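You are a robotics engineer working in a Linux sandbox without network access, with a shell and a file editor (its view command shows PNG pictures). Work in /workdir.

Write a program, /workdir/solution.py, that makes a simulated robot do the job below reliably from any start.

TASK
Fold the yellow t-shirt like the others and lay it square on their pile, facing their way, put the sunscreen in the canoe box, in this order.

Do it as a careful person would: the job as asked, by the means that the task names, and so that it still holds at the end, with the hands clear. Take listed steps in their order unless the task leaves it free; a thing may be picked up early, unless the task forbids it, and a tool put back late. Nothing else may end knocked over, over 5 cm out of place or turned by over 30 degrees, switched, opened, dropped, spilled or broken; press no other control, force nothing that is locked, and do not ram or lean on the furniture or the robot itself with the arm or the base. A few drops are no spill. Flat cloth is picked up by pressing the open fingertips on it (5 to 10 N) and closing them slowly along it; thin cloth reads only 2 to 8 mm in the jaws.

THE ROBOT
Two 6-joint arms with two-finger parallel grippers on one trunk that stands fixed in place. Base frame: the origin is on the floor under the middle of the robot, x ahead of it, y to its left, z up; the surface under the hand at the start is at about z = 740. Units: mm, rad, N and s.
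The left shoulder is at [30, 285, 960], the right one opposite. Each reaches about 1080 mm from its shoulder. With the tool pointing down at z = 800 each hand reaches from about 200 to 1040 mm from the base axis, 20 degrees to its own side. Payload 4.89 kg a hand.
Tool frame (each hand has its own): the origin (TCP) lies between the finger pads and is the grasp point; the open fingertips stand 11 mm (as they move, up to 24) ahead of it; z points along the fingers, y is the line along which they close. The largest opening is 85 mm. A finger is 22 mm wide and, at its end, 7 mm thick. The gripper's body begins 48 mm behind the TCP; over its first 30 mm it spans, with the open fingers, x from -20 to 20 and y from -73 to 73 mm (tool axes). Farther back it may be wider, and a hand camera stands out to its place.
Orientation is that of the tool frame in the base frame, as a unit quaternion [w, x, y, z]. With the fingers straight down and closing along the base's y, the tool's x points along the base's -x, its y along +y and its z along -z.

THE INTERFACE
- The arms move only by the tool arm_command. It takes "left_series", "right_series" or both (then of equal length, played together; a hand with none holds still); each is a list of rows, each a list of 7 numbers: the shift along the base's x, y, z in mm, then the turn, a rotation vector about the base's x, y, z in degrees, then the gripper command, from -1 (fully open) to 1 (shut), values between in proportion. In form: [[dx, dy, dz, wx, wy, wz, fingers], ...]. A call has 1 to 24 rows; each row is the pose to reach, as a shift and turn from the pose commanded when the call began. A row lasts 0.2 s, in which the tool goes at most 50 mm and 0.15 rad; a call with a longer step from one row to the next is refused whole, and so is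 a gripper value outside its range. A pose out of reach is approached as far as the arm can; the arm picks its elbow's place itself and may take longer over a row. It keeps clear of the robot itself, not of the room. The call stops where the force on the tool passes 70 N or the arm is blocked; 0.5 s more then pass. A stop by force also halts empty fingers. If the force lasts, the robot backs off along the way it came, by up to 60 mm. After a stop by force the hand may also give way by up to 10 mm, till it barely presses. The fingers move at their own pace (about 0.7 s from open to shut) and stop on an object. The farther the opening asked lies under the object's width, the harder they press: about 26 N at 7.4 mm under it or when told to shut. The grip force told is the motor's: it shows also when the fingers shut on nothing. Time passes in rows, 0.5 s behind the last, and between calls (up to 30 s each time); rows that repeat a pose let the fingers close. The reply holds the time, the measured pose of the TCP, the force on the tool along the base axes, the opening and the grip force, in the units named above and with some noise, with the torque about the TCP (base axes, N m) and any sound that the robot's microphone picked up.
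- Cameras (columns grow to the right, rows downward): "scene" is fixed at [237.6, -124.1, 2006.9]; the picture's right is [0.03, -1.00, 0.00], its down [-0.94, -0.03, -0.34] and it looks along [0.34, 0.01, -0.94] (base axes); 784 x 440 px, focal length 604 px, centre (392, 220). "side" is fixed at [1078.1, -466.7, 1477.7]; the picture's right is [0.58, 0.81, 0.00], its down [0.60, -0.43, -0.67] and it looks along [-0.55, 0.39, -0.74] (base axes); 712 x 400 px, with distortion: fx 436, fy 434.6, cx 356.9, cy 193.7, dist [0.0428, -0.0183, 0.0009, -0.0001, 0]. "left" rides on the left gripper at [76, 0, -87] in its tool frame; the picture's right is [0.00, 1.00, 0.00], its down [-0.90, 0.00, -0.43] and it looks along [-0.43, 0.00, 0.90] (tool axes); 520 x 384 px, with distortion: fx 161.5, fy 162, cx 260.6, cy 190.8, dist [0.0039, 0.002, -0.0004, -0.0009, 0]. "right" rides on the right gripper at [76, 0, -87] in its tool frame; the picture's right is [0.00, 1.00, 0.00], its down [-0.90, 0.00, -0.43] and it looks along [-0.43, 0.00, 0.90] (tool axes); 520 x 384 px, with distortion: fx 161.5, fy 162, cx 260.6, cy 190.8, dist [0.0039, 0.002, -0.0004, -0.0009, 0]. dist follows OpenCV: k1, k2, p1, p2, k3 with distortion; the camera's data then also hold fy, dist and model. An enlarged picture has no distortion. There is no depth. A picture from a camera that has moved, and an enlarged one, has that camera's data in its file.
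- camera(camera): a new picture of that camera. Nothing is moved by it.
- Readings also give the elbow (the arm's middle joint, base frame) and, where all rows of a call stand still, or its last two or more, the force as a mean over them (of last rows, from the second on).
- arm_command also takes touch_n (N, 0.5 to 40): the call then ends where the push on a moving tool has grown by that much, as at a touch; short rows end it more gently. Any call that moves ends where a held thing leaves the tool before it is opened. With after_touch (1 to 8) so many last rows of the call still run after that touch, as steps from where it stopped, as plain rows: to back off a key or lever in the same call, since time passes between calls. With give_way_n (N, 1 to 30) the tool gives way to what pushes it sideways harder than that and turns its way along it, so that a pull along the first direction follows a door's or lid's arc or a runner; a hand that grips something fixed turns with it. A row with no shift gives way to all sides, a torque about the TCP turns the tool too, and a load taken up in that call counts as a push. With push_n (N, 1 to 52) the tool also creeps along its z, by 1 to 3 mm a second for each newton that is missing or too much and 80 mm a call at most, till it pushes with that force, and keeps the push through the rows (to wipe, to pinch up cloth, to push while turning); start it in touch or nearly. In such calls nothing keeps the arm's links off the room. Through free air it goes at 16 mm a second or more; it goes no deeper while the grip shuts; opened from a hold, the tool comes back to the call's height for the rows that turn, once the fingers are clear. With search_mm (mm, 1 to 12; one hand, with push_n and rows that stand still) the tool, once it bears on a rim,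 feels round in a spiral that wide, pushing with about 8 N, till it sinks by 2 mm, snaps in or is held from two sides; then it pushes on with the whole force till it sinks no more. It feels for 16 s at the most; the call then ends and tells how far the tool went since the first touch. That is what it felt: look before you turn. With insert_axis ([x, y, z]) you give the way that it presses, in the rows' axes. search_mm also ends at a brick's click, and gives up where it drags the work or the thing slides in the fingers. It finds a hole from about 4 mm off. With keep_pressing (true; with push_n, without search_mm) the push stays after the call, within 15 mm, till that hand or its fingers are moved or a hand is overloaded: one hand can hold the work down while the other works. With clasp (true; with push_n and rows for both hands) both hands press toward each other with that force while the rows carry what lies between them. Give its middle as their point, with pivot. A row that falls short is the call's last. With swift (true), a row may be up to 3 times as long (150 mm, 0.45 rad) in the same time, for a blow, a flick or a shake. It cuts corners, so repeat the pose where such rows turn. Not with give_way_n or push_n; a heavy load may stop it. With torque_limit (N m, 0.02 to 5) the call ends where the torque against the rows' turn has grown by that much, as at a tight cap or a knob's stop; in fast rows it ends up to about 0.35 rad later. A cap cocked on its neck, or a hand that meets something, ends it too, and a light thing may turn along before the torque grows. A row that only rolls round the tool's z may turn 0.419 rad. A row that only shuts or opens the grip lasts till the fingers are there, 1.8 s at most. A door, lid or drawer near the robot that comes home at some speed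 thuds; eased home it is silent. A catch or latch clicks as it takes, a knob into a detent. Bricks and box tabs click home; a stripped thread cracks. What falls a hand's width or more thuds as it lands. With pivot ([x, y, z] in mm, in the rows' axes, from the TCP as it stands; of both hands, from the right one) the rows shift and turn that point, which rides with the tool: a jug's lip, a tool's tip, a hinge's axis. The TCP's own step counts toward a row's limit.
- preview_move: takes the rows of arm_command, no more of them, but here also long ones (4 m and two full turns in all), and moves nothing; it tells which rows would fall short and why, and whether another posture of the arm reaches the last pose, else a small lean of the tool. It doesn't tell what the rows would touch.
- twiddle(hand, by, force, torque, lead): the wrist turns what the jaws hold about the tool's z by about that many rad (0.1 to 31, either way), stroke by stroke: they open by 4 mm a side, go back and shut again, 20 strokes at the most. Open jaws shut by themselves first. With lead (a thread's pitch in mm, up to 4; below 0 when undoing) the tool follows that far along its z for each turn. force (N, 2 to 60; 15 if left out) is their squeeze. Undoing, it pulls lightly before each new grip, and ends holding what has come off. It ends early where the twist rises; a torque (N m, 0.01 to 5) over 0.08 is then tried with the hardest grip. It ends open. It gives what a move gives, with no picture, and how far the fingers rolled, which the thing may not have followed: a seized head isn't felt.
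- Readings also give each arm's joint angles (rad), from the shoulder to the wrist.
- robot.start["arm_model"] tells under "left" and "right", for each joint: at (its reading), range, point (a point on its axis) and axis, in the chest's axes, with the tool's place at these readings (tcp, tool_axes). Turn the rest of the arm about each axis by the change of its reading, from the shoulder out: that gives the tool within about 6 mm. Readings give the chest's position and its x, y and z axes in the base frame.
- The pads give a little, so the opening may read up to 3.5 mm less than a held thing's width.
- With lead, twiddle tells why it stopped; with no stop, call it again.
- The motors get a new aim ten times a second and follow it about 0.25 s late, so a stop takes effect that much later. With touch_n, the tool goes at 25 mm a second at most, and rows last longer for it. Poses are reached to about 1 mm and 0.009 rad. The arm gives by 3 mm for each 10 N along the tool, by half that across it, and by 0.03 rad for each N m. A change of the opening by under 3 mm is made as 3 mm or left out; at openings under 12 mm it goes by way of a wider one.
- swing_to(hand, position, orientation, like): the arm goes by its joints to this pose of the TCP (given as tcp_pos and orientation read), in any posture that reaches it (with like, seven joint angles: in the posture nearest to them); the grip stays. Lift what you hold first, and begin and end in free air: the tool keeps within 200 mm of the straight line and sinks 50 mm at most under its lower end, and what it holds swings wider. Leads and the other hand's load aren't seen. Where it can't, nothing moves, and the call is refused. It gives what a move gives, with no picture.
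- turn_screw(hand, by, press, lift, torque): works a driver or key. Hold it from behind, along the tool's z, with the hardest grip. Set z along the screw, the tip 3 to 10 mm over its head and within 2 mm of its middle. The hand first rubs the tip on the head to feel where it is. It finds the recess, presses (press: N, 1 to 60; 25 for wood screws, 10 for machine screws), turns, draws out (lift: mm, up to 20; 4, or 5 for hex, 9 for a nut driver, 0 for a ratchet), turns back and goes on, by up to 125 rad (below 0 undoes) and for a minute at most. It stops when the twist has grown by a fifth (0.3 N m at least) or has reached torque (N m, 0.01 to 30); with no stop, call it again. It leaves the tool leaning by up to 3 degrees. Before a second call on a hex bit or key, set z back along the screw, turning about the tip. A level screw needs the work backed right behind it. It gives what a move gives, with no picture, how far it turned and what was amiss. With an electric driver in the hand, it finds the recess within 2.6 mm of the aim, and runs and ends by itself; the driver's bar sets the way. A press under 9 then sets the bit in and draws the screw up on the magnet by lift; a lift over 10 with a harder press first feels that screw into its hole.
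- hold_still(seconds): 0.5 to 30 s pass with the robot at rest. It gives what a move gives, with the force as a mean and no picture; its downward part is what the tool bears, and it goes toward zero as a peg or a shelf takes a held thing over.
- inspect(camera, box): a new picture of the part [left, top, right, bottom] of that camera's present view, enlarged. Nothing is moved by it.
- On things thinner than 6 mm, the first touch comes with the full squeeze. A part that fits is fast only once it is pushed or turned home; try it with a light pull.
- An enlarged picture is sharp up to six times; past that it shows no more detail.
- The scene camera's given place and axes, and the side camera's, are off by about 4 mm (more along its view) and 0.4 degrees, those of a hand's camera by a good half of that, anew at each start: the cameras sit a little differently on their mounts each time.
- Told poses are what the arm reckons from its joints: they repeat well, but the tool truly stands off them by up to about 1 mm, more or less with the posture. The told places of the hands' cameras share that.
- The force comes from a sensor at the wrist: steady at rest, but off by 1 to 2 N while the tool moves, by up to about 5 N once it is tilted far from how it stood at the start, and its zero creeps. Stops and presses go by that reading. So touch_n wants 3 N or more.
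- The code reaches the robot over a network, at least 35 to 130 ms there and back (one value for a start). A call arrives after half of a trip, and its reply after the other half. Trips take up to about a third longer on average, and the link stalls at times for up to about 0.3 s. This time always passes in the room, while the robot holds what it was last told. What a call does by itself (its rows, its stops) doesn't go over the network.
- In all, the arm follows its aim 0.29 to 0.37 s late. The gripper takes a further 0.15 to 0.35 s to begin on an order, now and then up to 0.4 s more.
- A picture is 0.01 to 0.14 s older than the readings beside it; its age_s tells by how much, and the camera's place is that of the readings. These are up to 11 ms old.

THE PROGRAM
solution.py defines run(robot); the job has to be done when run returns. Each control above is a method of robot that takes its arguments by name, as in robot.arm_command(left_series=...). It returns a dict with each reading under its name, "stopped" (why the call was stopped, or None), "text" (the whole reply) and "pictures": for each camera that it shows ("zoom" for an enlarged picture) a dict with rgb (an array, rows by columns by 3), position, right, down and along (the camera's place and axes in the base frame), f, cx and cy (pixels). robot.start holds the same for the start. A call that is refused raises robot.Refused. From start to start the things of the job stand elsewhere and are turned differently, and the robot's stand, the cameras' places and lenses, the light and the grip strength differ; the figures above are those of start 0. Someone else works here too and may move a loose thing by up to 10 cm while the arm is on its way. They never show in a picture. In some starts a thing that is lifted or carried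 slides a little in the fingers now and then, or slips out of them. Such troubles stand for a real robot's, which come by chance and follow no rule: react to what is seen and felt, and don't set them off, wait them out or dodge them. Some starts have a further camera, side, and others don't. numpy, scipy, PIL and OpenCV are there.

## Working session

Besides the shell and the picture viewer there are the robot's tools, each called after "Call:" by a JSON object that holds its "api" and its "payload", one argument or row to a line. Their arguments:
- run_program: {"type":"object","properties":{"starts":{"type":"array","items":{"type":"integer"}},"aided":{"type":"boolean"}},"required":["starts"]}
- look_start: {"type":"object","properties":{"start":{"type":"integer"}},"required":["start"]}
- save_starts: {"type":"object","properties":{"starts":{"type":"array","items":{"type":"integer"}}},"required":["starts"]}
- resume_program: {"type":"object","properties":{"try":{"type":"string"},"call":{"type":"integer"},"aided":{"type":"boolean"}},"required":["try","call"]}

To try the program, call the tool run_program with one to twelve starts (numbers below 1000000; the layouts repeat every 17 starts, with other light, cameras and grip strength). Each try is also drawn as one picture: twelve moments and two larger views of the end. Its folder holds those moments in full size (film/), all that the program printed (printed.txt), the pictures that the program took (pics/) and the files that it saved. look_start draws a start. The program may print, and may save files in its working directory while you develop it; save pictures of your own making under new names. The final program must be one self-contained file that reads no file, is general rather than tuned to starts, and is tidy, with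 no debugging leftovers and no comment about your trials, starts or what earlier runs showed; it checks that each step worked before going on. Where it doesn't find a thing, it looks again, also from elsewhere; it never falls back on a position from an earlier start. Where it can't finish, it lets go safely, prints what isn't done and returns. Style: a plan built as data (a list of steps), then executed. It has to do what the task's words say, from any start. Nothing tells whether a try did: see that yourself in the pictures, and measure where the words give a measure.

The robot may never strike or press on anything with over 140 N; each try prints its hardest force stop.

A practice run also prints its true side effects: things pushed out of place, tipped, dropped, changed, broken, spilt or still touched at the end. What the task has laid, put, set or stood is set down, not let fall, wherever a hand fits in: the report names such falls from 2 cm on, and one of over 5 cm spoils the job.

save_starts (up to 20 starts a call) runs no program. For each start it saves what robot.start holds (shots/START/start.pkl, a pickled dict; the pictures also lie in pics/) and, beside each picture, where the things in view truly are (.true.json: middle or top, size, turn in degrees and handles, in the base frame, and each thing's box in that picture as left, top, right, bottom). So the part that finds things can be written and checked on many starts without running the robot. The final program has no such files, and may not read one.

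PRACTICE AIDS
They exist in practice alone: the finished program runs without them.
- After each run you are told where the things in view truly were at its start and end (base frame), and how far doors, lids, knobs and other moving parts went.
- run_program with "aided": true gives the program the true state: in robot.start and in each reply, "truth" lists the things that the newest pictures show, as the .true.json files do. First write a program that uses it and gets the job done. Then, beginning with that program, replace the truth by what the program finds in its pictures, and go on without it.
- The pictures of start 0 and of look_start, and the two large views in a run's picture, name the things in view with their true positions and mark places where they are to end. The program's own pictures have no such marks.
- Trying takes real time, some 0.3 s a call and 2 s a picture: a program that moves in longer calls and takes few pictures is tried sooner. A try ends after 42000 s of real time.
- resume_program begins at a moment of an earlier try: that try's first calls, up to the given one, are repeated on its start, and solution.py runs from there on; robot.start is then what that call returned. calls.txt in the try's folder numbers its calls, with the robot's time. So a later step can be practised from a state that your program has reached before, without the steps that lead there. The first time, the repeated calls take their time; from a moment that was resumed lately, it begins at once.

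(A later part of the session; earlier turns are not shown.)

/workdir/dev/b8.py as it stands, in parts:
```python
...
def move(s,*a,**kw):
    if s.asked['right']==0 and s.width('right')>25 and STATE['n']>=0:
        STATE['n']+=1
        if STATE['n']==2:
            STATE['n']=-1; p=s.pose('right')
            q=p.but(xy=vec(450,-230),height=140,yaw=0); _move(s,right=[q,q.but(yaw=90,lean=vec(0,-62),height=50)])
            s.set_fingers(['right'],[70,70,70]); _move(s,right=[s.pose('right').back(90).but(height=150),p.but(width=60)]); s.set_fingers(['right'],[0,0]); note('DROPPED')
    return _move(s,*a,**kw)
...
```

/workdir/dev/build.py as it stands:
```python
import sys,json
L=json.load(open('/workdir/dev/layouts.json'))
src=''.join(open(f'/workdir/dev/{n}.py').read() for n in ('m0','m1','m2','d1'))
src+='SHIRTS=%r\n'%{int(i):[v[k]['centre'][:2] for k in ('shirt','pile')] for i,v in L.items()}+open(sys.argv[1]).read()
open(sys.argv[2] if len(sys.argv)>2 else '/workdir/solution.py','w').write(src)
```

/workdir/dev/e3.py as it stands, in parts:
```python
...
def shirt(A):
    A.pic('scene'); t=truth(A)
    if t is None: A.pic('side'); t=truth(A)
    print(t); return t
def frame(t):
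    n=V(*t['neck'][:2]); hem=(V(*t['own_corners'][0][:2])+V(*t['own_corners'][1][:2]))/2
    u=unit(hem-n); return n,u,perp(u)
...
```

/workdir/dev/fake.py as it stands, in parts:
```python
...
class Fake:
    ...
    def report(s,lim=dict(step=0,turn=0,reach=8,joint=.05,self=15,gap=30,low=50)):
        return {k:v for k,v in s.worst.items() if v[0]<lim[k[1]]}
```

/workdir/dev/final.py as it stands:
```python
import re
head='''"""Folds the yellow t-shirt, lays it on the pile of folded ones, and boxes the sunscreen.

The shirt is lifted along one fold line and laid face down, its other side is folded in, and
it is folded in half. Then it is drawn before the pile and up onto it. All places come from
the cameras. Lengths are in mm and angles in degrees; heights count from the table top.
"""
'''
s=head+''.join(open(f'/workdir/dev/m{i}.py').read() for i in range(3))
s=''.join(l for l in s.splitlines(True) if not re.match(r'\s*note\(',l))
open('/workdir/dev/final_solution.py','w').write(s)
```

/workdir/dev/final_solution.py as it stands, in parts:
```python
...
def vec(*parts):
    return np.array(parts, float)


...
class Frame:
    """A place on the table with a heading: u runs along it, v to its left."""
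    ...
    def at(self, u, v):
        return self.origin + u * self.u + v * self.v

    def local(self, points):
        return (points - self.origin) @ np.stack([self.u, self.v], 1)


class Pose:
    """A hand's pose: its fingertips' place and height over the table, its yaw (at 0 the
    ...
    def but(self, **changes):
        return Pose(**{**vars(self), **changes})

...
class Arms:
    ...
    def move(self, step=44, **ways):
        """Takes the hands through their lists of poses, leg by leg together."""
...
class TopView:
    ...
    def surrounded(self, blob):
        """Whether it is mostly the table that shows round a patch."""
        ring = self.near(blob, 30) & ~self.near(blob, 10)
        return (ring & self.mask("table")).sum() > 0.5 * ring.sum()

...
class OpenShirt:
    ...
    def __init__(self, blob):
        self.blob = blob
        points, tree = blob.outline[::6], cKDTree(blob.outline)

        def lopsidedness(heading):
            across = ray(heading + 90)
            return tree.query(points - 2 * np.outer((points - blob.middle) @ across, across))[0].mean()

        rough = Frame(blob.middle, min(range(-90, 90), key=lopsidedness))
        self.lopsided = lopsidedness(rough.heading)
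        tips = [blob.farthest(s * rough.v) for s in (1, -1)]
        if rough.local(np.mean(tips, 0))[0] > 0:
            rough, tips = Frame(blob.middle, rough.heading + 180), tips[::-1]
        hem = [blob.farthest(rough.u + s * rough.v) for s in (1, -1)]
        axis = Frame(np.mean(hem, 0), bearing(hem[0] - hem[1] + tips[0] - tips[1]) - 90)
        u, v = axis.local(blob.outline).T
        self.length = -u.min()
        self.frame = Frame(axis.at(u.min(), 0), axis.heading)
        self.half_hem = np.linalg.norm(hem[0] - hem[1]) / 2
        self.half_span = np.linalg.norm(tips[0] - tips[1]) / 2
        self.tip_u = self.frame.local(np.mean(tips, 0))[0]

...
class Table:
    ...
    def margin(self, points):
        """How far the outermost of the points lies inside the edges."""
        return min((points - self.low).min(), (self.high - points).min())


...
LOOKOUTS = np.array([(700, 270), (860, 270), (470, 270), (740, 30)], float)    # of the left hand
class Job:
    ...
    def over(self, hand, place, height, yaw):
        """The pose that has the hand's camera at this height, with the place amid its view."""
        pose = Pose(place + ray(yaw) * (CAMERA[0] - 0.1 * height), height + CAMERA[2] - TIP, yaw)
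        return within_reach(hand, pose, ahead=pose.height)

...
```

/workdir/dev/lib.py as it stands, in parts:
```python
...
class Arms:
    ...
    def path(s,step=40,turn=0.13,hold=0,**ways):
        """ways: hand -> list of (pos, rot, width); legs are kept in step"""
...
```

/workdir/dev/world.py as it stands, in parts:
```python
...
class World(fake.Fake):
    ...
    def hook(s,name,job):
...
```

```bash
cd /workdir; sed -i 's/vec(450,-230),height=140,yaw=0/vec(520,-280),height=140,yaw=0/; s/lean=vec(0,-62),height=50/lean=vec(0,55),height=55/' dev/b8.py; cat dev/b8.py; python dev/build.py dev/b8.py; python -c "import ast;ast.parse(open('solution.py').read())"; cat dev/d1.py | head -60
```

```text
VARIANTS={}
_move=Arms.move; STATE={'n':0}
def move(s,*a,**kw):
    if s.asked['right']==0 and s.width('right')>25 and STATE['n']>=0:
        STATE['n']+=1
        if STATE['n']==2:
            STATE['n']=-1; p=s.pose('right')
            q=p.but(xy=vec(520,-280),height=140,yaw=0); _move(s,right=[q,q.but(yaw=90,lean=vec(0,55),height=55)])
            s.set_fingers(['right'],[70,70,70]); _move(s,right=[s.pose('right').back(90).but(height=150),p.but(width=60)]); s.set_fingers(['right'],[0,0]); note('DROPPED')
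    return _move(s,*a,**kw)
Arms.move=move
PLAN[:]=PLAN[-1:]


# ======================= dev runner
import time, json
LOG = open('log.txt', 'w')
def fmt(a): return np.round(a, 1).tolist() if isinstance(a, (np.ndarray, float, np.floating)) else a
def note(*a): print(*map(fmt, a), file=LOG, flush=True)
TUNE = dict(pull=42, high=62, tilt=25, inset=-5, wide=37, aside=21, dip=(2, 6), short=20, skew=3, height=58, lean=10, slant=38, aim=(11, 5), pace=38, over=25, rise=.45, sag=0)
_play = Arms.play
def play(s, tracks, **kw):
    try: _play(s, tracks, **kw)
    finally:
        r = s.reading
        note('  t=%.1f' % r['clock'], kw or '', r.get('stopped') or '', *['| %s (%d %d) h%d y%d F%s w%.1f g%.0f' % (h[0], *s.pose(h).xy, s.pose(h).height, s.pose(h).yaw, np.round(r[h + '_force']).astype(int).tolist(), s.width(h), s.squeeze(h)) for h in tracks], r.get('sound') or '')
Arms.play = play
TRUTH = {}
class Spy:
    def __init__(s, robot): s.r = robot; s.start = robot.start; s.Refused = robot.Refused
    def __getattr__(s, k):
        def call(**kw):
            out = getattr(s.r, k)(**kw)
            if k in ('camera', 'inspect'):
                for t in sorted([t for t in out.get('truth') or [] if 'centre' in t], key=lambda t: t['centre'][2]): TRUTH[t['name']] = {a: b for a, b in t.items() if a not in ('name', 'box')}
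            return out
        return call
_find = Job.find
def find(s, hand, name, *a):
    blob, view = _find(s, hand, name, *a)
    key = {'shirt': 'yellow t-shirt', 'pile': 'folded yellow t-shirt', }.get(name, name)
    note('FOUND', name, blob.middle, round(blob.area), json.dumps(TRUTH.get(key)))
    return blob, view
Job.find = find
_block = Block.__init__
def block(s, *a):
    _block(s, *a); note('  block', s.frame.origin, s.frame.heading, s.length, s.width)
Block.__init__ = block
def layout_of(job):
    return min(SHIRTS, key=lambda i: np.hypot(*(job.pile.frame.origin - SHIRTS[i][1])) + .5 * np.hypot(*(job.cloth.origin - SHIRTS[i][0])))
_run, _perform = run, perform
def run(robot, hook=None):
    global perform
    t0 = time.time()
    def perform(job, step):
        if hook: hook(step.__name__, job)
        note('STEP', step.__name__, round(time.time() - t0))
        try: _perform(job, step)
        except Trouble as e: note('TROUBLE', e); raise
        except Exception as e:
            import traceback; note(traceback.format_exc()); raise Trouble('CRASH ' + repr(e)[:150])
        if step.__name__ == 'survey': i = layout_of(job); TUNE.update(VARIANTS.get(i, {})); note('layout', i, VARIANTS.get(i, {}))
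        if step.__name__ == 'survey': note('pile top', job.pile_top, 'size', job.size, 'table', job.table.low, job.table.high)
    _run(Spy(robot))
    note('END', json.dumps(TRUTH))
```

Call:
{"api": "run_program", "payload": {
  "starts": [226,233,236]
}}

```text
start 226: the program ran to its end; ended at 81 s after 42 calls; force stops 0; side effects: none; picture: runs/023_start226/film.png
truly, at the start (base frame, mm): yellow t-shirt middle [761.0, 128.0, 742.0], its own corners (two of the hem, then the upper outer ends) [[992.0, -39.0, 742.0], [993.0, 294.0, 742.0], [647.0, 381.0, 743.0], [646.0, -124.0, 743.0]], the middle of its top edge [558.0, 128.0, 742.0], 100% lying open; sunscreen middle [857.0, -145.0, 789.0], turned 126.0 degrees; camp box top [749.0, -275.0, 744.0], turned 82.0 degrees; canoe box middle [749.0, -275.0, 767.0], turned 82.0 degrees; folded yellow t-shirt middle [823.0, 571.0, 771.0], turned 84.0 degrees; folded yellow t-shirt middle [825.0, 573.0, 750.0], turned 82.0 degrees
truly, at the end (base frame, mm): yellow t-shirt middle [761.0, 128.0, 742.0], its own corners (two of the hem, then the upper outer ends) [[992.0, -39.0, 742.0], [993.0, 294.0, 742.0], [647.0, 381.0, 743.0], [646.0, -124.0, 743.0]], the middle of its top edge [558.0, 128.0, 742.0], 100% lying open; sunscreen middle [745.0, -273.0, 763.0], turned 172.0 degrees; camp box top [750.0, -275.0, 744.0], turned 82.0 degrees; canoe box middle [750.0, -275.0, 767.0], turned 82.0 degrees; folded yellow t-shirt middle [823.0, 571.0, 771.0], turned 84.0 degrees; folded yellow t-shirt middle [825.0, 573.0, 750.0], turned 82.0 degrees
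The shirt lies folded on the pile, and the sunscreen is in the canoe box.

start 233: the program ran to its end; ended at 84 s after 43 calls; force stops 0; side effects: none; picture: runs/023_start233/film.png
truly, at the start (base frame, mm): yellow t-shirt middle [752.0, 120.0, 742.0], its own corners (two of the hem, then the upper outer ends) [[975.0, -58.0, 742.0], [992.0, 275.0, 742.0], [650.0, 378.0, 743.0], [625.0, -126.0, 743.0]], the middle of its top edge [549.0, 131.0, 742.0], 100% lying open; sunscreen middle [898.0, -146.0, 789.0], turned -101.0 degrees; camp box top [782.0, -200.0, 744.0], turned 93.0 degrees; canoe box middle [782.0, -200.0, 767.0], turned 93.0 degrees; folded yellow t-shirt middle [749.0, 552.0, 771.0], turned 81.0 degrees; folded yellow t-shirt middle [751.0, 554.0, 750.0], turned 78.0 degrees
truly, at the end (base frame, mm): yellow t-shirt middle [752.0, 120.0, 742.0], its own corners (two of the hem, then the upper outer ends) [[975.0, -58.0, 742.0], [992.0, 275.0, 742.0], [650.0, 378.0, 743.0], [625.0, -126.0, 743.0]], the middle of its top edge [549.0, 131.0, 742.0], 100% lying open; sunscreen middle [777.0, -199.0, 763.0], turned -177.0 degrees; camp box top [781.0, -200.0, 744.0], turned 93.0 degrees; canoe box middle [781.0, -200.0, 767.0], turned 93.0 degrees; folded yellow t-shirt middle [749.0, 552.0, 771.0], turned 81.0 degrees; folded yellow t-shirt middle [751.0, 554.0, 750.0], turned 78.0 degrees
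The shirt lies folded on the pile, and the sunscreen is in the canoe box.

start 236: the program ran to its end; ended at 85 s after 42 calls; force stops 0; side effects: none; picture: runs/023_start236/film.png
truly, at the start (base frame, mm): yellow t-shirt middle [778.0, 130.0, 742.0], its own corners (two of the hem, then the upper outer ends) [[1003.0, -45.0, 742.0], [1015.0, 288.0, 742.0], [672.0, 387.0, 743.0], [654.0, -118.0, 743.0]], the middle of its top edge [575.0, 138.0, 742.0], 100% lying open; sunscreen middle [800.0, -82.0, 789.0], turned 87.0 degrees; camp box top [928.0, -329.0, 744.0], turned 95.0 degrees; folded yellow t-shirt middle [742.0, 559.0, 771.0], turned 103.0 degrees; folded yellow t-shirt middle [743.0, 550.0, 750.0], turned 100.0 degrees
truly, at the end (base frame, mm): yellow t-shirt middle [778.0, 130.0, 742.0], its own corners (two of the hem, then the upper outer ends) [[1003.0, -45.0, 742.0], [1015.0, 288.0, 742.0], [672.0, 387.0, 743.0], [654.0, -118.0, 743.0]], the middle of its top edge [575.0, 138.0, 742.0], 100% lying open; sunscreen middle [927.0, -331.0, 763.0], turned -175.0 degrees; camp box top [928.0, -329.0, 744.0], turned 95.0 degrees; canoe box middle [928.0, -329.0, 767.0], turned 95.0 degrees; folded yellow t-shirt middle [742.0, 559.0, 771.0], turned 103.0 degrees; folded yellow t-shirt middle [743.0, 550.0, 750.0], turned 100.0 degrees
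The shirt lies folded on the pile, and the sunscreen is in the canoe box.
```

View /workdir/runs/023_start233/film.png

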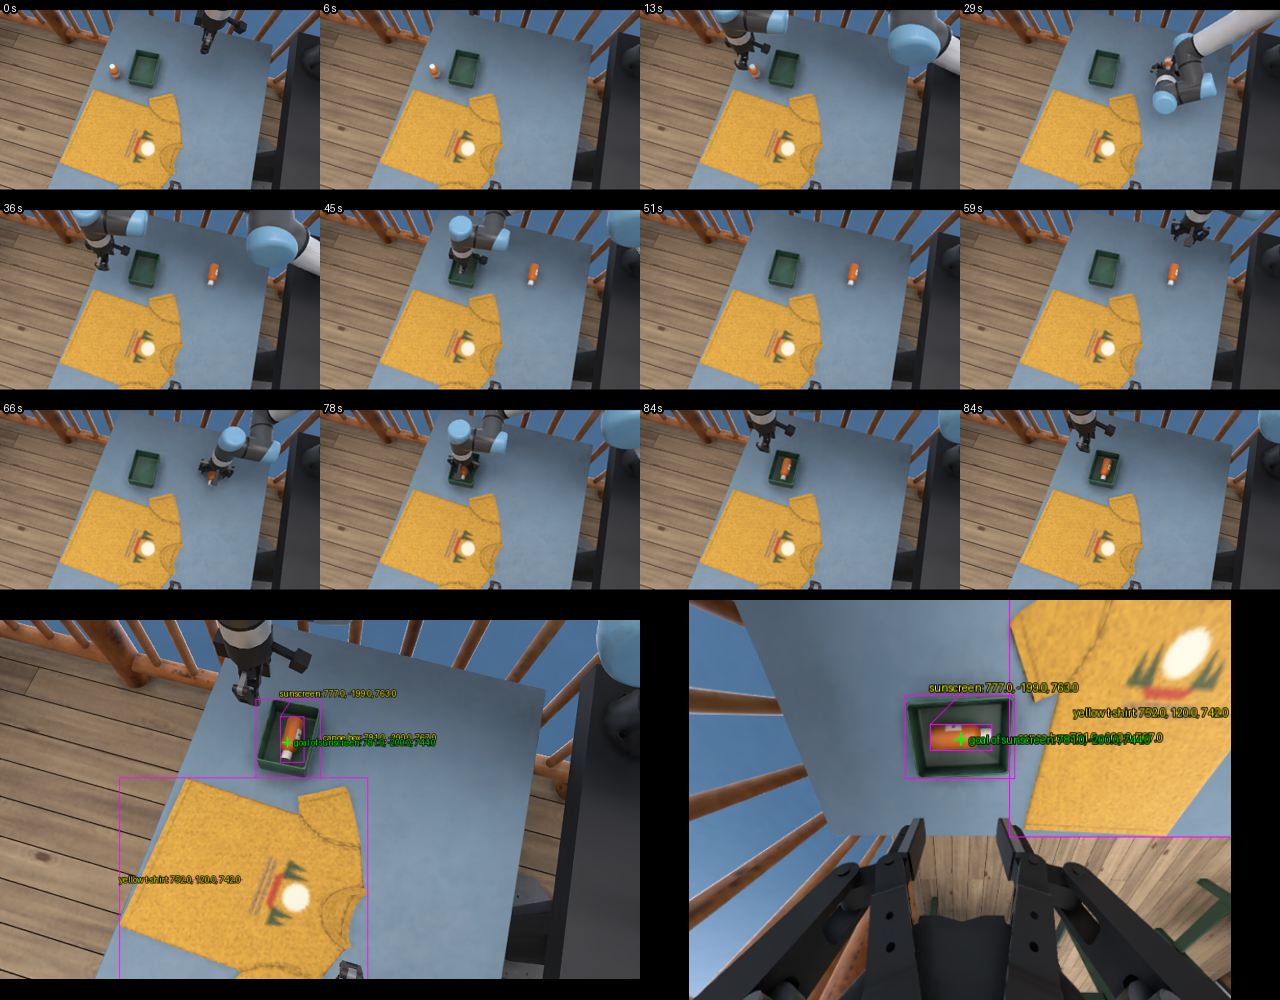

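```bash
cd /workdir; cat runs/023_start233/log.txt | cut -c1-200; awk 'length>112{print FILENAME": "FNR": "length}' dev/m0.py dev/m1.py dev/m2.py; cat dev/orth.py; cat dev/stage.py; cat dev/world.py | head -50
```

```text
STEP box_sunscreen 0
  t=1.9   | r (728 -269) h368 y0 F[0, 1, -1] w85.3 g0 
  t=3.9   | r (820 -200) h206 y0 F[0, 0, 1] w85.3 g0 
FOUND canoe box [779.9, -199.8] 16002 null
  t=5.9   | r (727 -270) h368 y0 F[0, 0, 0] w85.3 g0 
  t=9.3   | r (898 -218) h150 y-89 F[0, 0, 0] w85.3 g0 
  bottle [899.0, -144.8] 38.2 37.8
  t=13.5   | r (898 -145) h143 y3 F[0, 0, 0] w71.3 g0 
  at hover [-3.0, -0.2] 350.1 341.8
  t=19.1 {'touch_n': 5}  | r (899 -145) h38 y3 F[0, 0, 1] w71.3 g0 
  t=21.7   | r (899 -145) h38 y3 F[-1, 0, 4] w36.4 g36 
  t=23.3   | r (899 -144) h132 y3 F[0, 0, 0] w36.4 g36 
  t=29.8   | r (519 -280) h54 y89 F[-1, 2, 1] w36.0 g35 
  t=31.5   | r (519 -280) h54 y89 F[-1, 2, 2] w70.0 g0 
  t=35.7   | r (899 -144) h132 y3 F[-1, 0, 1] w60.8 g0 
  t=37.6   | r (899 -144) h132 y3 F[0, 0, 1] w0.0 g28 
DROPPED
  t=39.5   | r (780 -199) h133 y3 F[0, 0, 0] w0.0 g28 
  changed 14.5
  t=45.1 {'touch_n': 5}  | r (780 -198) h25 y3 F[0, 0, 0] w0.0 g28 
  t=48.1   | r (779 -199) h90 y3 F[0, 0, 0] w54.5 g0 
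  t=49.4   | r (824 -199) h206 y0 F[0, 0, 0] w54.5 g0 
FOUND canoe box [779.3, -199.7] 15943 null
AGAIN
  t=51.3   | r (728 -270) h368 y0 F[0, 0, 0] w54.5 g0 
  t=53.4   | r (819 -200) h207 y0 F[-1, 0, 1] w54.5 g0 
FOUND canoe box [779.3, -199.6] 15953 null
  t=55.3   | r (727 -270) h368 y0 F[0, 0, 0] w54.5 g0 
  t=58.7   | r (491 -344) h149 y-89 F[0, 0, 0] w54.5 g0 
  bottle [487.2, -263.2] 84.5 30.0
  t=60.2   | r (486 -256) h108 y-89 F[0, 0, 0] w72.8 g0 
  at hover [0.3, -8.1] 3212.6 3201.3
  t=65.9 {'touch_n': 5}  | r (486 -258) h3 y-89 F[0, 0, 0] w72.8 g0 
  t=68.7   | r (485 -258) h3 y-89 F[0, 0, 0] w36.0 g37 
  t=70.3   | r (486 -258) h98 y-90 F[0, 0, -1] w36.0 g37 
  t=73.0   | r (779 -198) h97 y-87 F[-1, 0, -1] w36.0 g37 
  changed 0.0
  t=78.3 {'touch_n': 5} stopped in row 23 (right hand): the force on the tool changed by as much as was asked; the commanded pose now lies on the row's line, as far along as the tool got | r (780 -198
  t=81.0   | r (780 -198) h72 y-86 F[0, 0, 0] w54.7 g0 
  t=84.2   | r (823 -199) h206 y0 F[0, 0, 0] w54.7 g0 
FOUND canoe box [778.6, -199.6] 15986 null
END {}
dev/m2.py: 58: 117
dev/m2.py: 239: 115
dev/m2.py: 261: 118
dev/m2.py: 431: 198
import sys,glob,re
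sys.path.insert(0,'/workdir/dev')
from vis import *
def ortho_c(cam,c,psi,z,hl=280,hw=220,s=1.0):
    U=np.array([np.cos(np.radians(psi)),np.sin(np.radians(psi))]); W=np.array([-U[1],U[0]])
    a,b=np.meshgrid(np.arange(-hw,hw,s),np.arange(-hl,hl,s),indexing='ij')
    P=np.stack([c[0]+b*U[0]-a*W[0],c[1]+b*U[1]-a*W[1],np.full_like(a,z,dtype=float)],-1)
    uv=project(cam,P).astype(np.float32)
    return cv2.remap(cam['rgb'],uv[...,0],uv[...,1],cv2.INTER_CUBIC)
def ticks(im,hl,hw,s,step=50):
    im=im.copy()
    for x in range(-500,501,step):
        for y in range(-500,501,step):
            cv2.circle(im,(int((x+hl)/s),int((y+hw)/s)),1,(255,255,255) if x or y else (255,0,0),-1)
    return im
"""rectified stage pictures of a batch: python dev/stage.py RUN stage [starts] -> /tmp/a.png"""
import sys,glob,re,json
sys.path.insert(0,'/workdir/dev')
from orth import *
def founds(d):
    """(step, name, middle, truth, picture) for each FOUND line"""
    out=[]; step=None; t=0
    calls=[(int(m[1]),float(m[2])) for m in (re.match(r'\s*(\d+) ([\d.]+) s inspect',l) for l in open(d+'/calls.txt')) if m]
    pics=list(zip([t for n,t in calls],sorted(glob.glob(d+'/pics/*zoom.png'))))
    for l in open(d+'/log.txt'):
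        if l.startswith('STEP'): step=l.split()[1]
        m=re.match(r'\s+t=([\d.]+)',l)
        if m: t=float(m[1])
        m=re.match(r'FOUND (\w+) (\[.*?\]) \d+ (.*)',l)
        if m:
            f=next((f for n,f in pics if n>=t-.05),None)
            out.append((step,m[1],json.loads(m[2]),json.loads(m[3]),f))
    return out
if __name__=='__main__':
    run,stage=sys.argv[1:3]; ims=[]
    ds=sorted(glob.glob(f'/workdir/runs/{run}_start*'),key=lambda d:int(d.split('start')[1]))
    if len(sys.argv)>3 and sys.argv[3]!='all': ds=[f'/workdir/runs/{run}_start{s}' for s in sys.argv[3].split(',')]
    z,hl,hw,s,n={'fold_side':(745,260,190,1.1,4),'fold_in_half':(750,250,125,.8,3),'line_up':(762,150,130,.7,4),'smooth_down':(762,150,130,.7,4),'lay_on_pile':(762,150,130,.7,4),'square_up':(805,160,140,.7,4)}[stage]
    for d in ds:
        F=founds(d); f=[x for x in F if x[0]==stage and x[1]=='shirt']
        if not f: continue
        f=f[-1 if stage=='square_up' else 0]; c,psi=f[2],-12; log=open(d+'/log.txt').read()
        if stage in('square_up','lay_on_pile'):
            m=re.findall(r'FOUND pile.*\n  block (\[.*?\]) (\S+)',log)[-1]; psi=float(m[1])
            if stage=='square_up': c=json.loads(m[0])
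        im=ticks(ortho_c(loadpic(f[4]),c,psi,z,hl,hw,s),hl,hw,s)
        if stage=='square_up': cv2.rectangle(im,(int((hl-114.5)/s),int((hw-94.5)/s)),(int((hl+114.5)/s),int((hw+94.5)/s)),(255,0,255),1)
        v=re.search(r'layout \d+ (\{.*\})',open(d+'/log.txt').read()); v=' '.join(k[:2]+str(x) for k,x in eval(v[1]).items()) if v else ''
        cv2.putText(im,d.split('start')[1]+' '+v[:44]+(' z%d'%f[3]['top_z'] if f[3] else ''),(3,14),0,.42,(255,255,255),1); ims.append(im)
    save(sys.argv[4] if len(sys.argv)>4 else '/tmp/a.png',tile(ims,n))
"""fake robot + painted world, to run the whole plan offline"""
import sys,json,os; sys.path.insert(0,'/workdir/dev'); os.chdir('/tmp')
import numpy as np, cv2, fake, vis
L=json.load(open('/workdir/dev/layouts.json'))
TAB=(100,118,132);YEL=(215,160,50);ORA=(200,90,25);WH=(225,220,210);GR=(30,60,45)
def rot(a): a=np.radians(a); return np.array([[np.cos(a),np.sin(a)],[-np.sin(a),np.cos(a)]])
def poly(pts,o,a,h): p=np.array(pts,float)@rot(a)+o[:2]; return np.c_[p,np.full(len(p),740+h)]
def rect(l,w): return [(-l/2,-w/2),(l/2,-w/2),(l/2,w/2),(-l/2,w/2)]
def disc(r,u=0): return [(u+r*np.cos(t),r*np.sin(t)) for t in np.arange(0,6.28,.3)]
HALF=[(12,0),(0,52),(42,165),(100,252),(184,197),(172,166),(446,166)]
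class World(fake.Fake):
    def __init__(s,i):
        super().__init__(i); s.l=l=L[str(i)]; t=l['shirt']; n=np.array(t['neck'][:2]); d=np.mean(t['own_corners'][:2],0)[:2]-n; a=np.degrees(np.arctan2(d[1],d[0]))
        s.start=dict(s.start,truth=[t,l['box']]); s.near={0:249,1:285,5:241,6:291,7:241,9:291,12:241,13:291,15:291}.get(i,191); s.left={0:750,1:708,3:750,7:745}.get(i,798)
        s.shirt=poly(HALF+[(u,-v) for u,v in HALF[::-1]],n-12*d/np.linalg.norm(d),a,3)
    def shapes(s):
        l=s.l; C,pa=np.array(l['pile']['centre']),l['pile']['yaw']-90; b=np.array(l['bottle']['centre'])
        return [(TAB,poly(rect(750,1300),np.array([s.near+375,s.left-650]),0,0)),(YEL,poly(rect(220,178),C,pa,31)),(WH,poly(disc(27,15),C,pa,40)),(GR,poly(disc(14,70),C,pa,40)),(YEL,s.shirt),(WH,getattr(s,'emb',np.zeros((3,3)))),
          (GR,poly(rect(150,110),np.array(l['box']['centre']),l['box']['yaw'],55))]+[(ORA,poly(disc(19),b,0,h)) for h in range(0,76,5)]+[(WH,poly(disc(12),b,0,h)) for h in (80,86,92,98)]
    def render(s,h,box):
        p,R=s.pr(h); k=520/(box[2]-box[0])
        c=dict(position=p+R.apply([76,0,-87]),right=R.apply([0,1,0]),down=R.apply([-.9027,0,-.4302]),along=R.apply([-.4302,0,.9027]),f=161.5*k,cx=(260-box[0])*k,cy=(191-box[1])*k)
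        im=np.full((int((box[3]-box[1])*k),520,3),(110,90,65),np.uint8)
        for col,P in s.shapes():
            P=np.vstack([np.linspace(a,b,12) for a,b in zip(P,np.roll(P,-1,0))]); P=P[(P-c['position'])@c['along']>30]
            if len(P)>2: cv2.fillPoly(im,[np.round(vis.project(c,P)*16).astype(np.int32)],col,cv2.LINE_AA,4)
        return dict(c,rgb=im)
    def camera(s,camera): return dict(s.r,pictures={camera:s.render(camera,[0,0,520,384])})
    def inspect(s,camera,box): return dict(s.r,pictures={'zoom':s.render(camera,box)})
    def arm_command(s,**kw):
        r=super().arm_command(**kw)
        if s.tag=='box_sunscreen':
            if r['right_width']<5: r['right_width']=37; s.held=True
            elif getattr(s,'held',0): s.l['bottle']['centre']=list(r['right_tcp_pos']); s.held=False
        return r
    def hook(s,name,job):
        s.tag=name; c=job.cloth
        if name=='fold_side':
            e=c.at(3,135); s.shirt=poly([(-215,0),(205,0),(225,-40),(215,-90),(225,-140),(180,-235),(120,-325),(45,-280),(45,-245),(-215,-258)],e,c.heading-1,5)
        if name=='fold_in_half': s.shirt=poly(rect(440,182),c.at(10,0),c.heading,8)
        if name=='smooth_down': s.shirt=poly([(-112,91),(112,91),(112,-91),(-70,-91),(-70,0),(-112,0)] if os.environ.get('FLIP') else rect(224,182),c.origin,c.heading,22)
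        if name in('line_up','lay_on_pile'):
            s.shirt=poly(rect(224,182),c.origin,c.heading,22); s.emb=poly(disc(27,8),c.origin,c.heading,22)
        if name=='square_up': f=job.pile.frame; o=f.at(*eval(os.environ.get('OFF','(0,0)'))); s.shirt=poly(rect(224,182),o,f.heading,60); s.emb=poly(disc(27,8),o,f.heading,60)
if __name__=='__main__':
    src=open(sys.argv[1]).read()
    for i in (eval(sys.argv[2]) if len(sys.argv)>2 else range(17)):
        g={}; exec(compile(src,sys.argv[1],'exec'),g); w=World(i); paths=[]
        tp=g['towing_path']
        def spy(start,goal,grip,sp):
```

```bash
cd /workdir; python dev/final.py; awk 'length>110{print FNR": "length": "$0}' dev/final_solution.py; sed -n '58p;239p;261p;431p' dev/m2.py; python - <<'E'
import ast,re,collections
src=open('/workdir/dev/final_solution.py').read()
t=ast.parse(src)
names=collections.Counter(re.findall(r'[A-Za-z_]\w*',src))
for n in ast.walk(t):
    if isinstance(n,(ast.FunctionDef,ast.ClassDef)) and names[n.name]<2: print('unused',n.name)
    if isinstance(n,ast.Name) and isinstance(n.ctx,ast.Store) and names[n.id]<2: print('unused var',n.id)
    if isinstance(n,ast.Attribute) and isinstance(n.ctx,ast.Store) and names[n.attr]<2: print('unused attr',n.attr)
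for f in ast.walk(t):
    if isinstance(f,ast.FunctionDef):
        st={n.id for n in ast.walk(f) if isinstance(n,ast.Name) and isinstance(n.ctx,ast.Store)}|{a.arg for a in f.args.args}
        ld={n.id for n in ast.walk(f) if isinstance(n,ast.Name) and isinstance(n.ctx,ast.Load)}
        u=st-ld-{'_','self'}
        if u: print(f.name,u)
import builtins
defined={n.name for n in ast.walk(t) if isinstance(n,(ast.FunctionDef,ast.ClassDef))}|{n.id for n in ast.walk(t) if isinstance(n,ast.Name) and isinstance(n.ctx,ast.Store)}|{a.arg for n in ast.walk(t) if isinstance(n,ast.arguments) for a in n.args+n.kwonlyargs+[x for x in (n.vararg,n.kwarg) if x]}|{a.asname or a.name for n in ast.walk(t) if isinstance(n,(ast.Import,ast.ImportFrom)) for a in n.names}|set(dir(builtins))|{n.name for n in ast.walk(t) if isinstance(n,ast.ExceptHandler)}
print({n.id for n in ast.walk(t) if isinstance(n,ast.Name)}-defined)
E
sed -n 50,80p dev/world.py
```

```text
449: 117:                 if areas[0] < blob.area < areas[1] and self.table.margin(blob.middle) > 15 and view.surrounded(blob):
558: 111:     job.arms.move(**{hand: [pose.but(height=max(pose.height, 180), width=60)] for hand, pose in poses.items()})
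628: 115:     job.arms.move(left=[job.over("left", LOOKOUTS[0], 480, 0)], right=[job.over("right", vec(620, -220), 480, 90)])
657: 111:     job.arms.move(left=[Pose(hem, 150, hem_yaw, 36)], right=[Pose(shoulder - 250 * frame.v, 150, heading, 36)])
                if areas[0] < blob.area < areas[1] and self.table.margin(blob.middle) > 15 and view.surrounded(blob):
    job.arms.move(left=[job.over("left", LOOKOUTS[0], 480, 0)], right=[job.over("right", vec(620, -220), 480, 90)])
    note("  shirt", frame.origin, heading, shirt.length, shirt.half_hem, shirt.half_span, shirt.tip_u, shirt.lopsided)
        note("stack", off, "union", *[(pile.local(top.frame.origin).round(), round(top.length), round(top.width), round(top.frame.heading - pile.heading)) for top in [Block(blob, pile.heading)]][0])
unused run
unused attr half_hem
__init__ {'v'}
set()
        def spy(start,goal,grip,sp):
            P,H=tp(start,goal,grip,sp); C,pa=np.array(w.l['pile']['centre'][:2]),w.l['pile']['yaw']-90
            gap=1e3
            for p,h in zip(P,H):
                c=p-grip@rot(h); R=poly(rect(224,182),c,h,0)[:,:2]; R=np.vstack([np.linspace(a,b,15) for a,b in zip(R,np.roll(R,-1,0))])
                q=np.abs((R-C)@rot(pa).T)-[114,95]; gap=min(gap,np.linalg.norm(np.maximum(q,0),axis=1).min())
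            paths.append('from %s to %s grip %s n%d head %d..%d gap %d'%(start.origin.round(),goal.origin.round(),grip.round(),len(P),H.min(),H.max(),gap)); return P,H
        g['towing_path']=spy
        g['run'](w,w.hook); print(i,'t=%d'%w.t,w.report(),*paths,sep='\n   ')
```

```bash
cd /workdir; cp dev/m2.py dev/m2_023.py; python - <<'E'
import re
def sub(f,a,b):
    s=open(f).read(); assert s.count(a)==1,(f,a,s.count(a)); open(f,'w').write(s.replace(a,b))
import glob
def anyf(a,b):
    for f in ('dev/m0.py','dev/m1.py','dev/m2.py'):
        if a in open(f).read(): return sub(f,a,b)
    raise SystemExit('missing '+a)
anyf("""                if areas[0] < blob.area < areas[1] and self.table.margin(blob.middle) > 15 and view.surrounded(blob):
""","""                on_table = self.table.margin(blob.middle) > 15
                if areas[0] < blob.area < areas[1] and on_table and view.surrounded(blob):
""")
anyf("""    job.arms.move(**{hand: [pose.but(height=max(pose.height, 180), width=60)] for hand, pose in poses.items()})
""","""    job.arms.move(**{hand: [pose.but(height=max(pose.height, 180), width=60)]
                     for hand, pose in poses.items()})
""")
anyf("""    job.arms.move(left=[job.over("left", LOOKOUTS[0], 480, 0)], right=[job.over("right", vec(620, -220), 480, 90)])
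""","""    job.arms.move(left=[job.over("left", LOOKOUTS[0], 480, 0)],
                  right=[job.over("right", vec(620, -220), 480, 90)])
""")
anyf("""    job.arms.move(left=[Pose(hem, 150, hem_yaw, 36)], right=[Pose(shoulder - 250 * frame.v, 150, heading, 36)])
""","""    job.arms.move(left=[Pose(hem, 150, hem_yaw, 36)],
                  right=[Pose(shoulder - 250 * frame.v, 150, heading, 36)])
""")
anyf("""        u, v = axis.local(blob.outline).T
        self.length = -u.min()
        self.frame = Frame(axis.at(u.min(), 0), axis.heading)
        self.half_hem = np.linalg.norm(hem[0] - hem[1]) / 2
""","""        self.length = -axis.local(blob.outline)[:, 0].min()
        self.frame = Frame(axis.at(-self.length, 0), axis.heading)
""")
anyf("shirt.length, shirt.half_hem, shirt.half_span","shirt.length, shirt.half_span")
E
python dev/final.py; awk 'length>110{print FNR": "length}' dev/final_solution.py; grep -n "note\|TUNE\|truth\|open(" dev/final_solution.py; cp dev/final_solution.py solution.py; wc solution.py
cat > /tmp/smoke.py <<'E'
import sys; sys.path.insert(0,'/workdir/dev')
import world
src=open('/workdir/solution.py').read()
for i in (0,5,11):
    g={}; exec(compile(src,'solution.py','exec'),g); w=world.World(i)
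    p=g['perform']
    def perform(job,step,p=p,w=w): w.hook(step.__name__,job); return p(job,step)
    g['perform']=perform
    g['run'](w); print(i,w.t,w.report())
E
python /tmp/smoke.py; python - <<'E'
import random
random.seed(2027)
print([17*random.randrange(20,58000)+l for l in range(17)])
E
```

```text
  964  5541 45546 solution.py
The shirt lies folded on the pile, and the sunscreen is in the canoe box.
0 147.20000000000007 {}
The shirt lies folded on the pile, and the sunscreen is in the canoe box.
5 149.60000000000002 {('fold_in_half', 'gap'): (24.98, 'w1w2/w1w2')}
The shirt lies folded on the pile, and the sunscreen is in the canoe box.
11 146.60000000000008 {('fold_in_half', 'gap'): (18.47, 'w0w1/w1w2')}
[121023, 517345, 88997, 15439, 730290, 359623, 883343, 452768, 697467, 898187, 204775, 444612, 200952, 387783, 663609, 199850, 308600]
```

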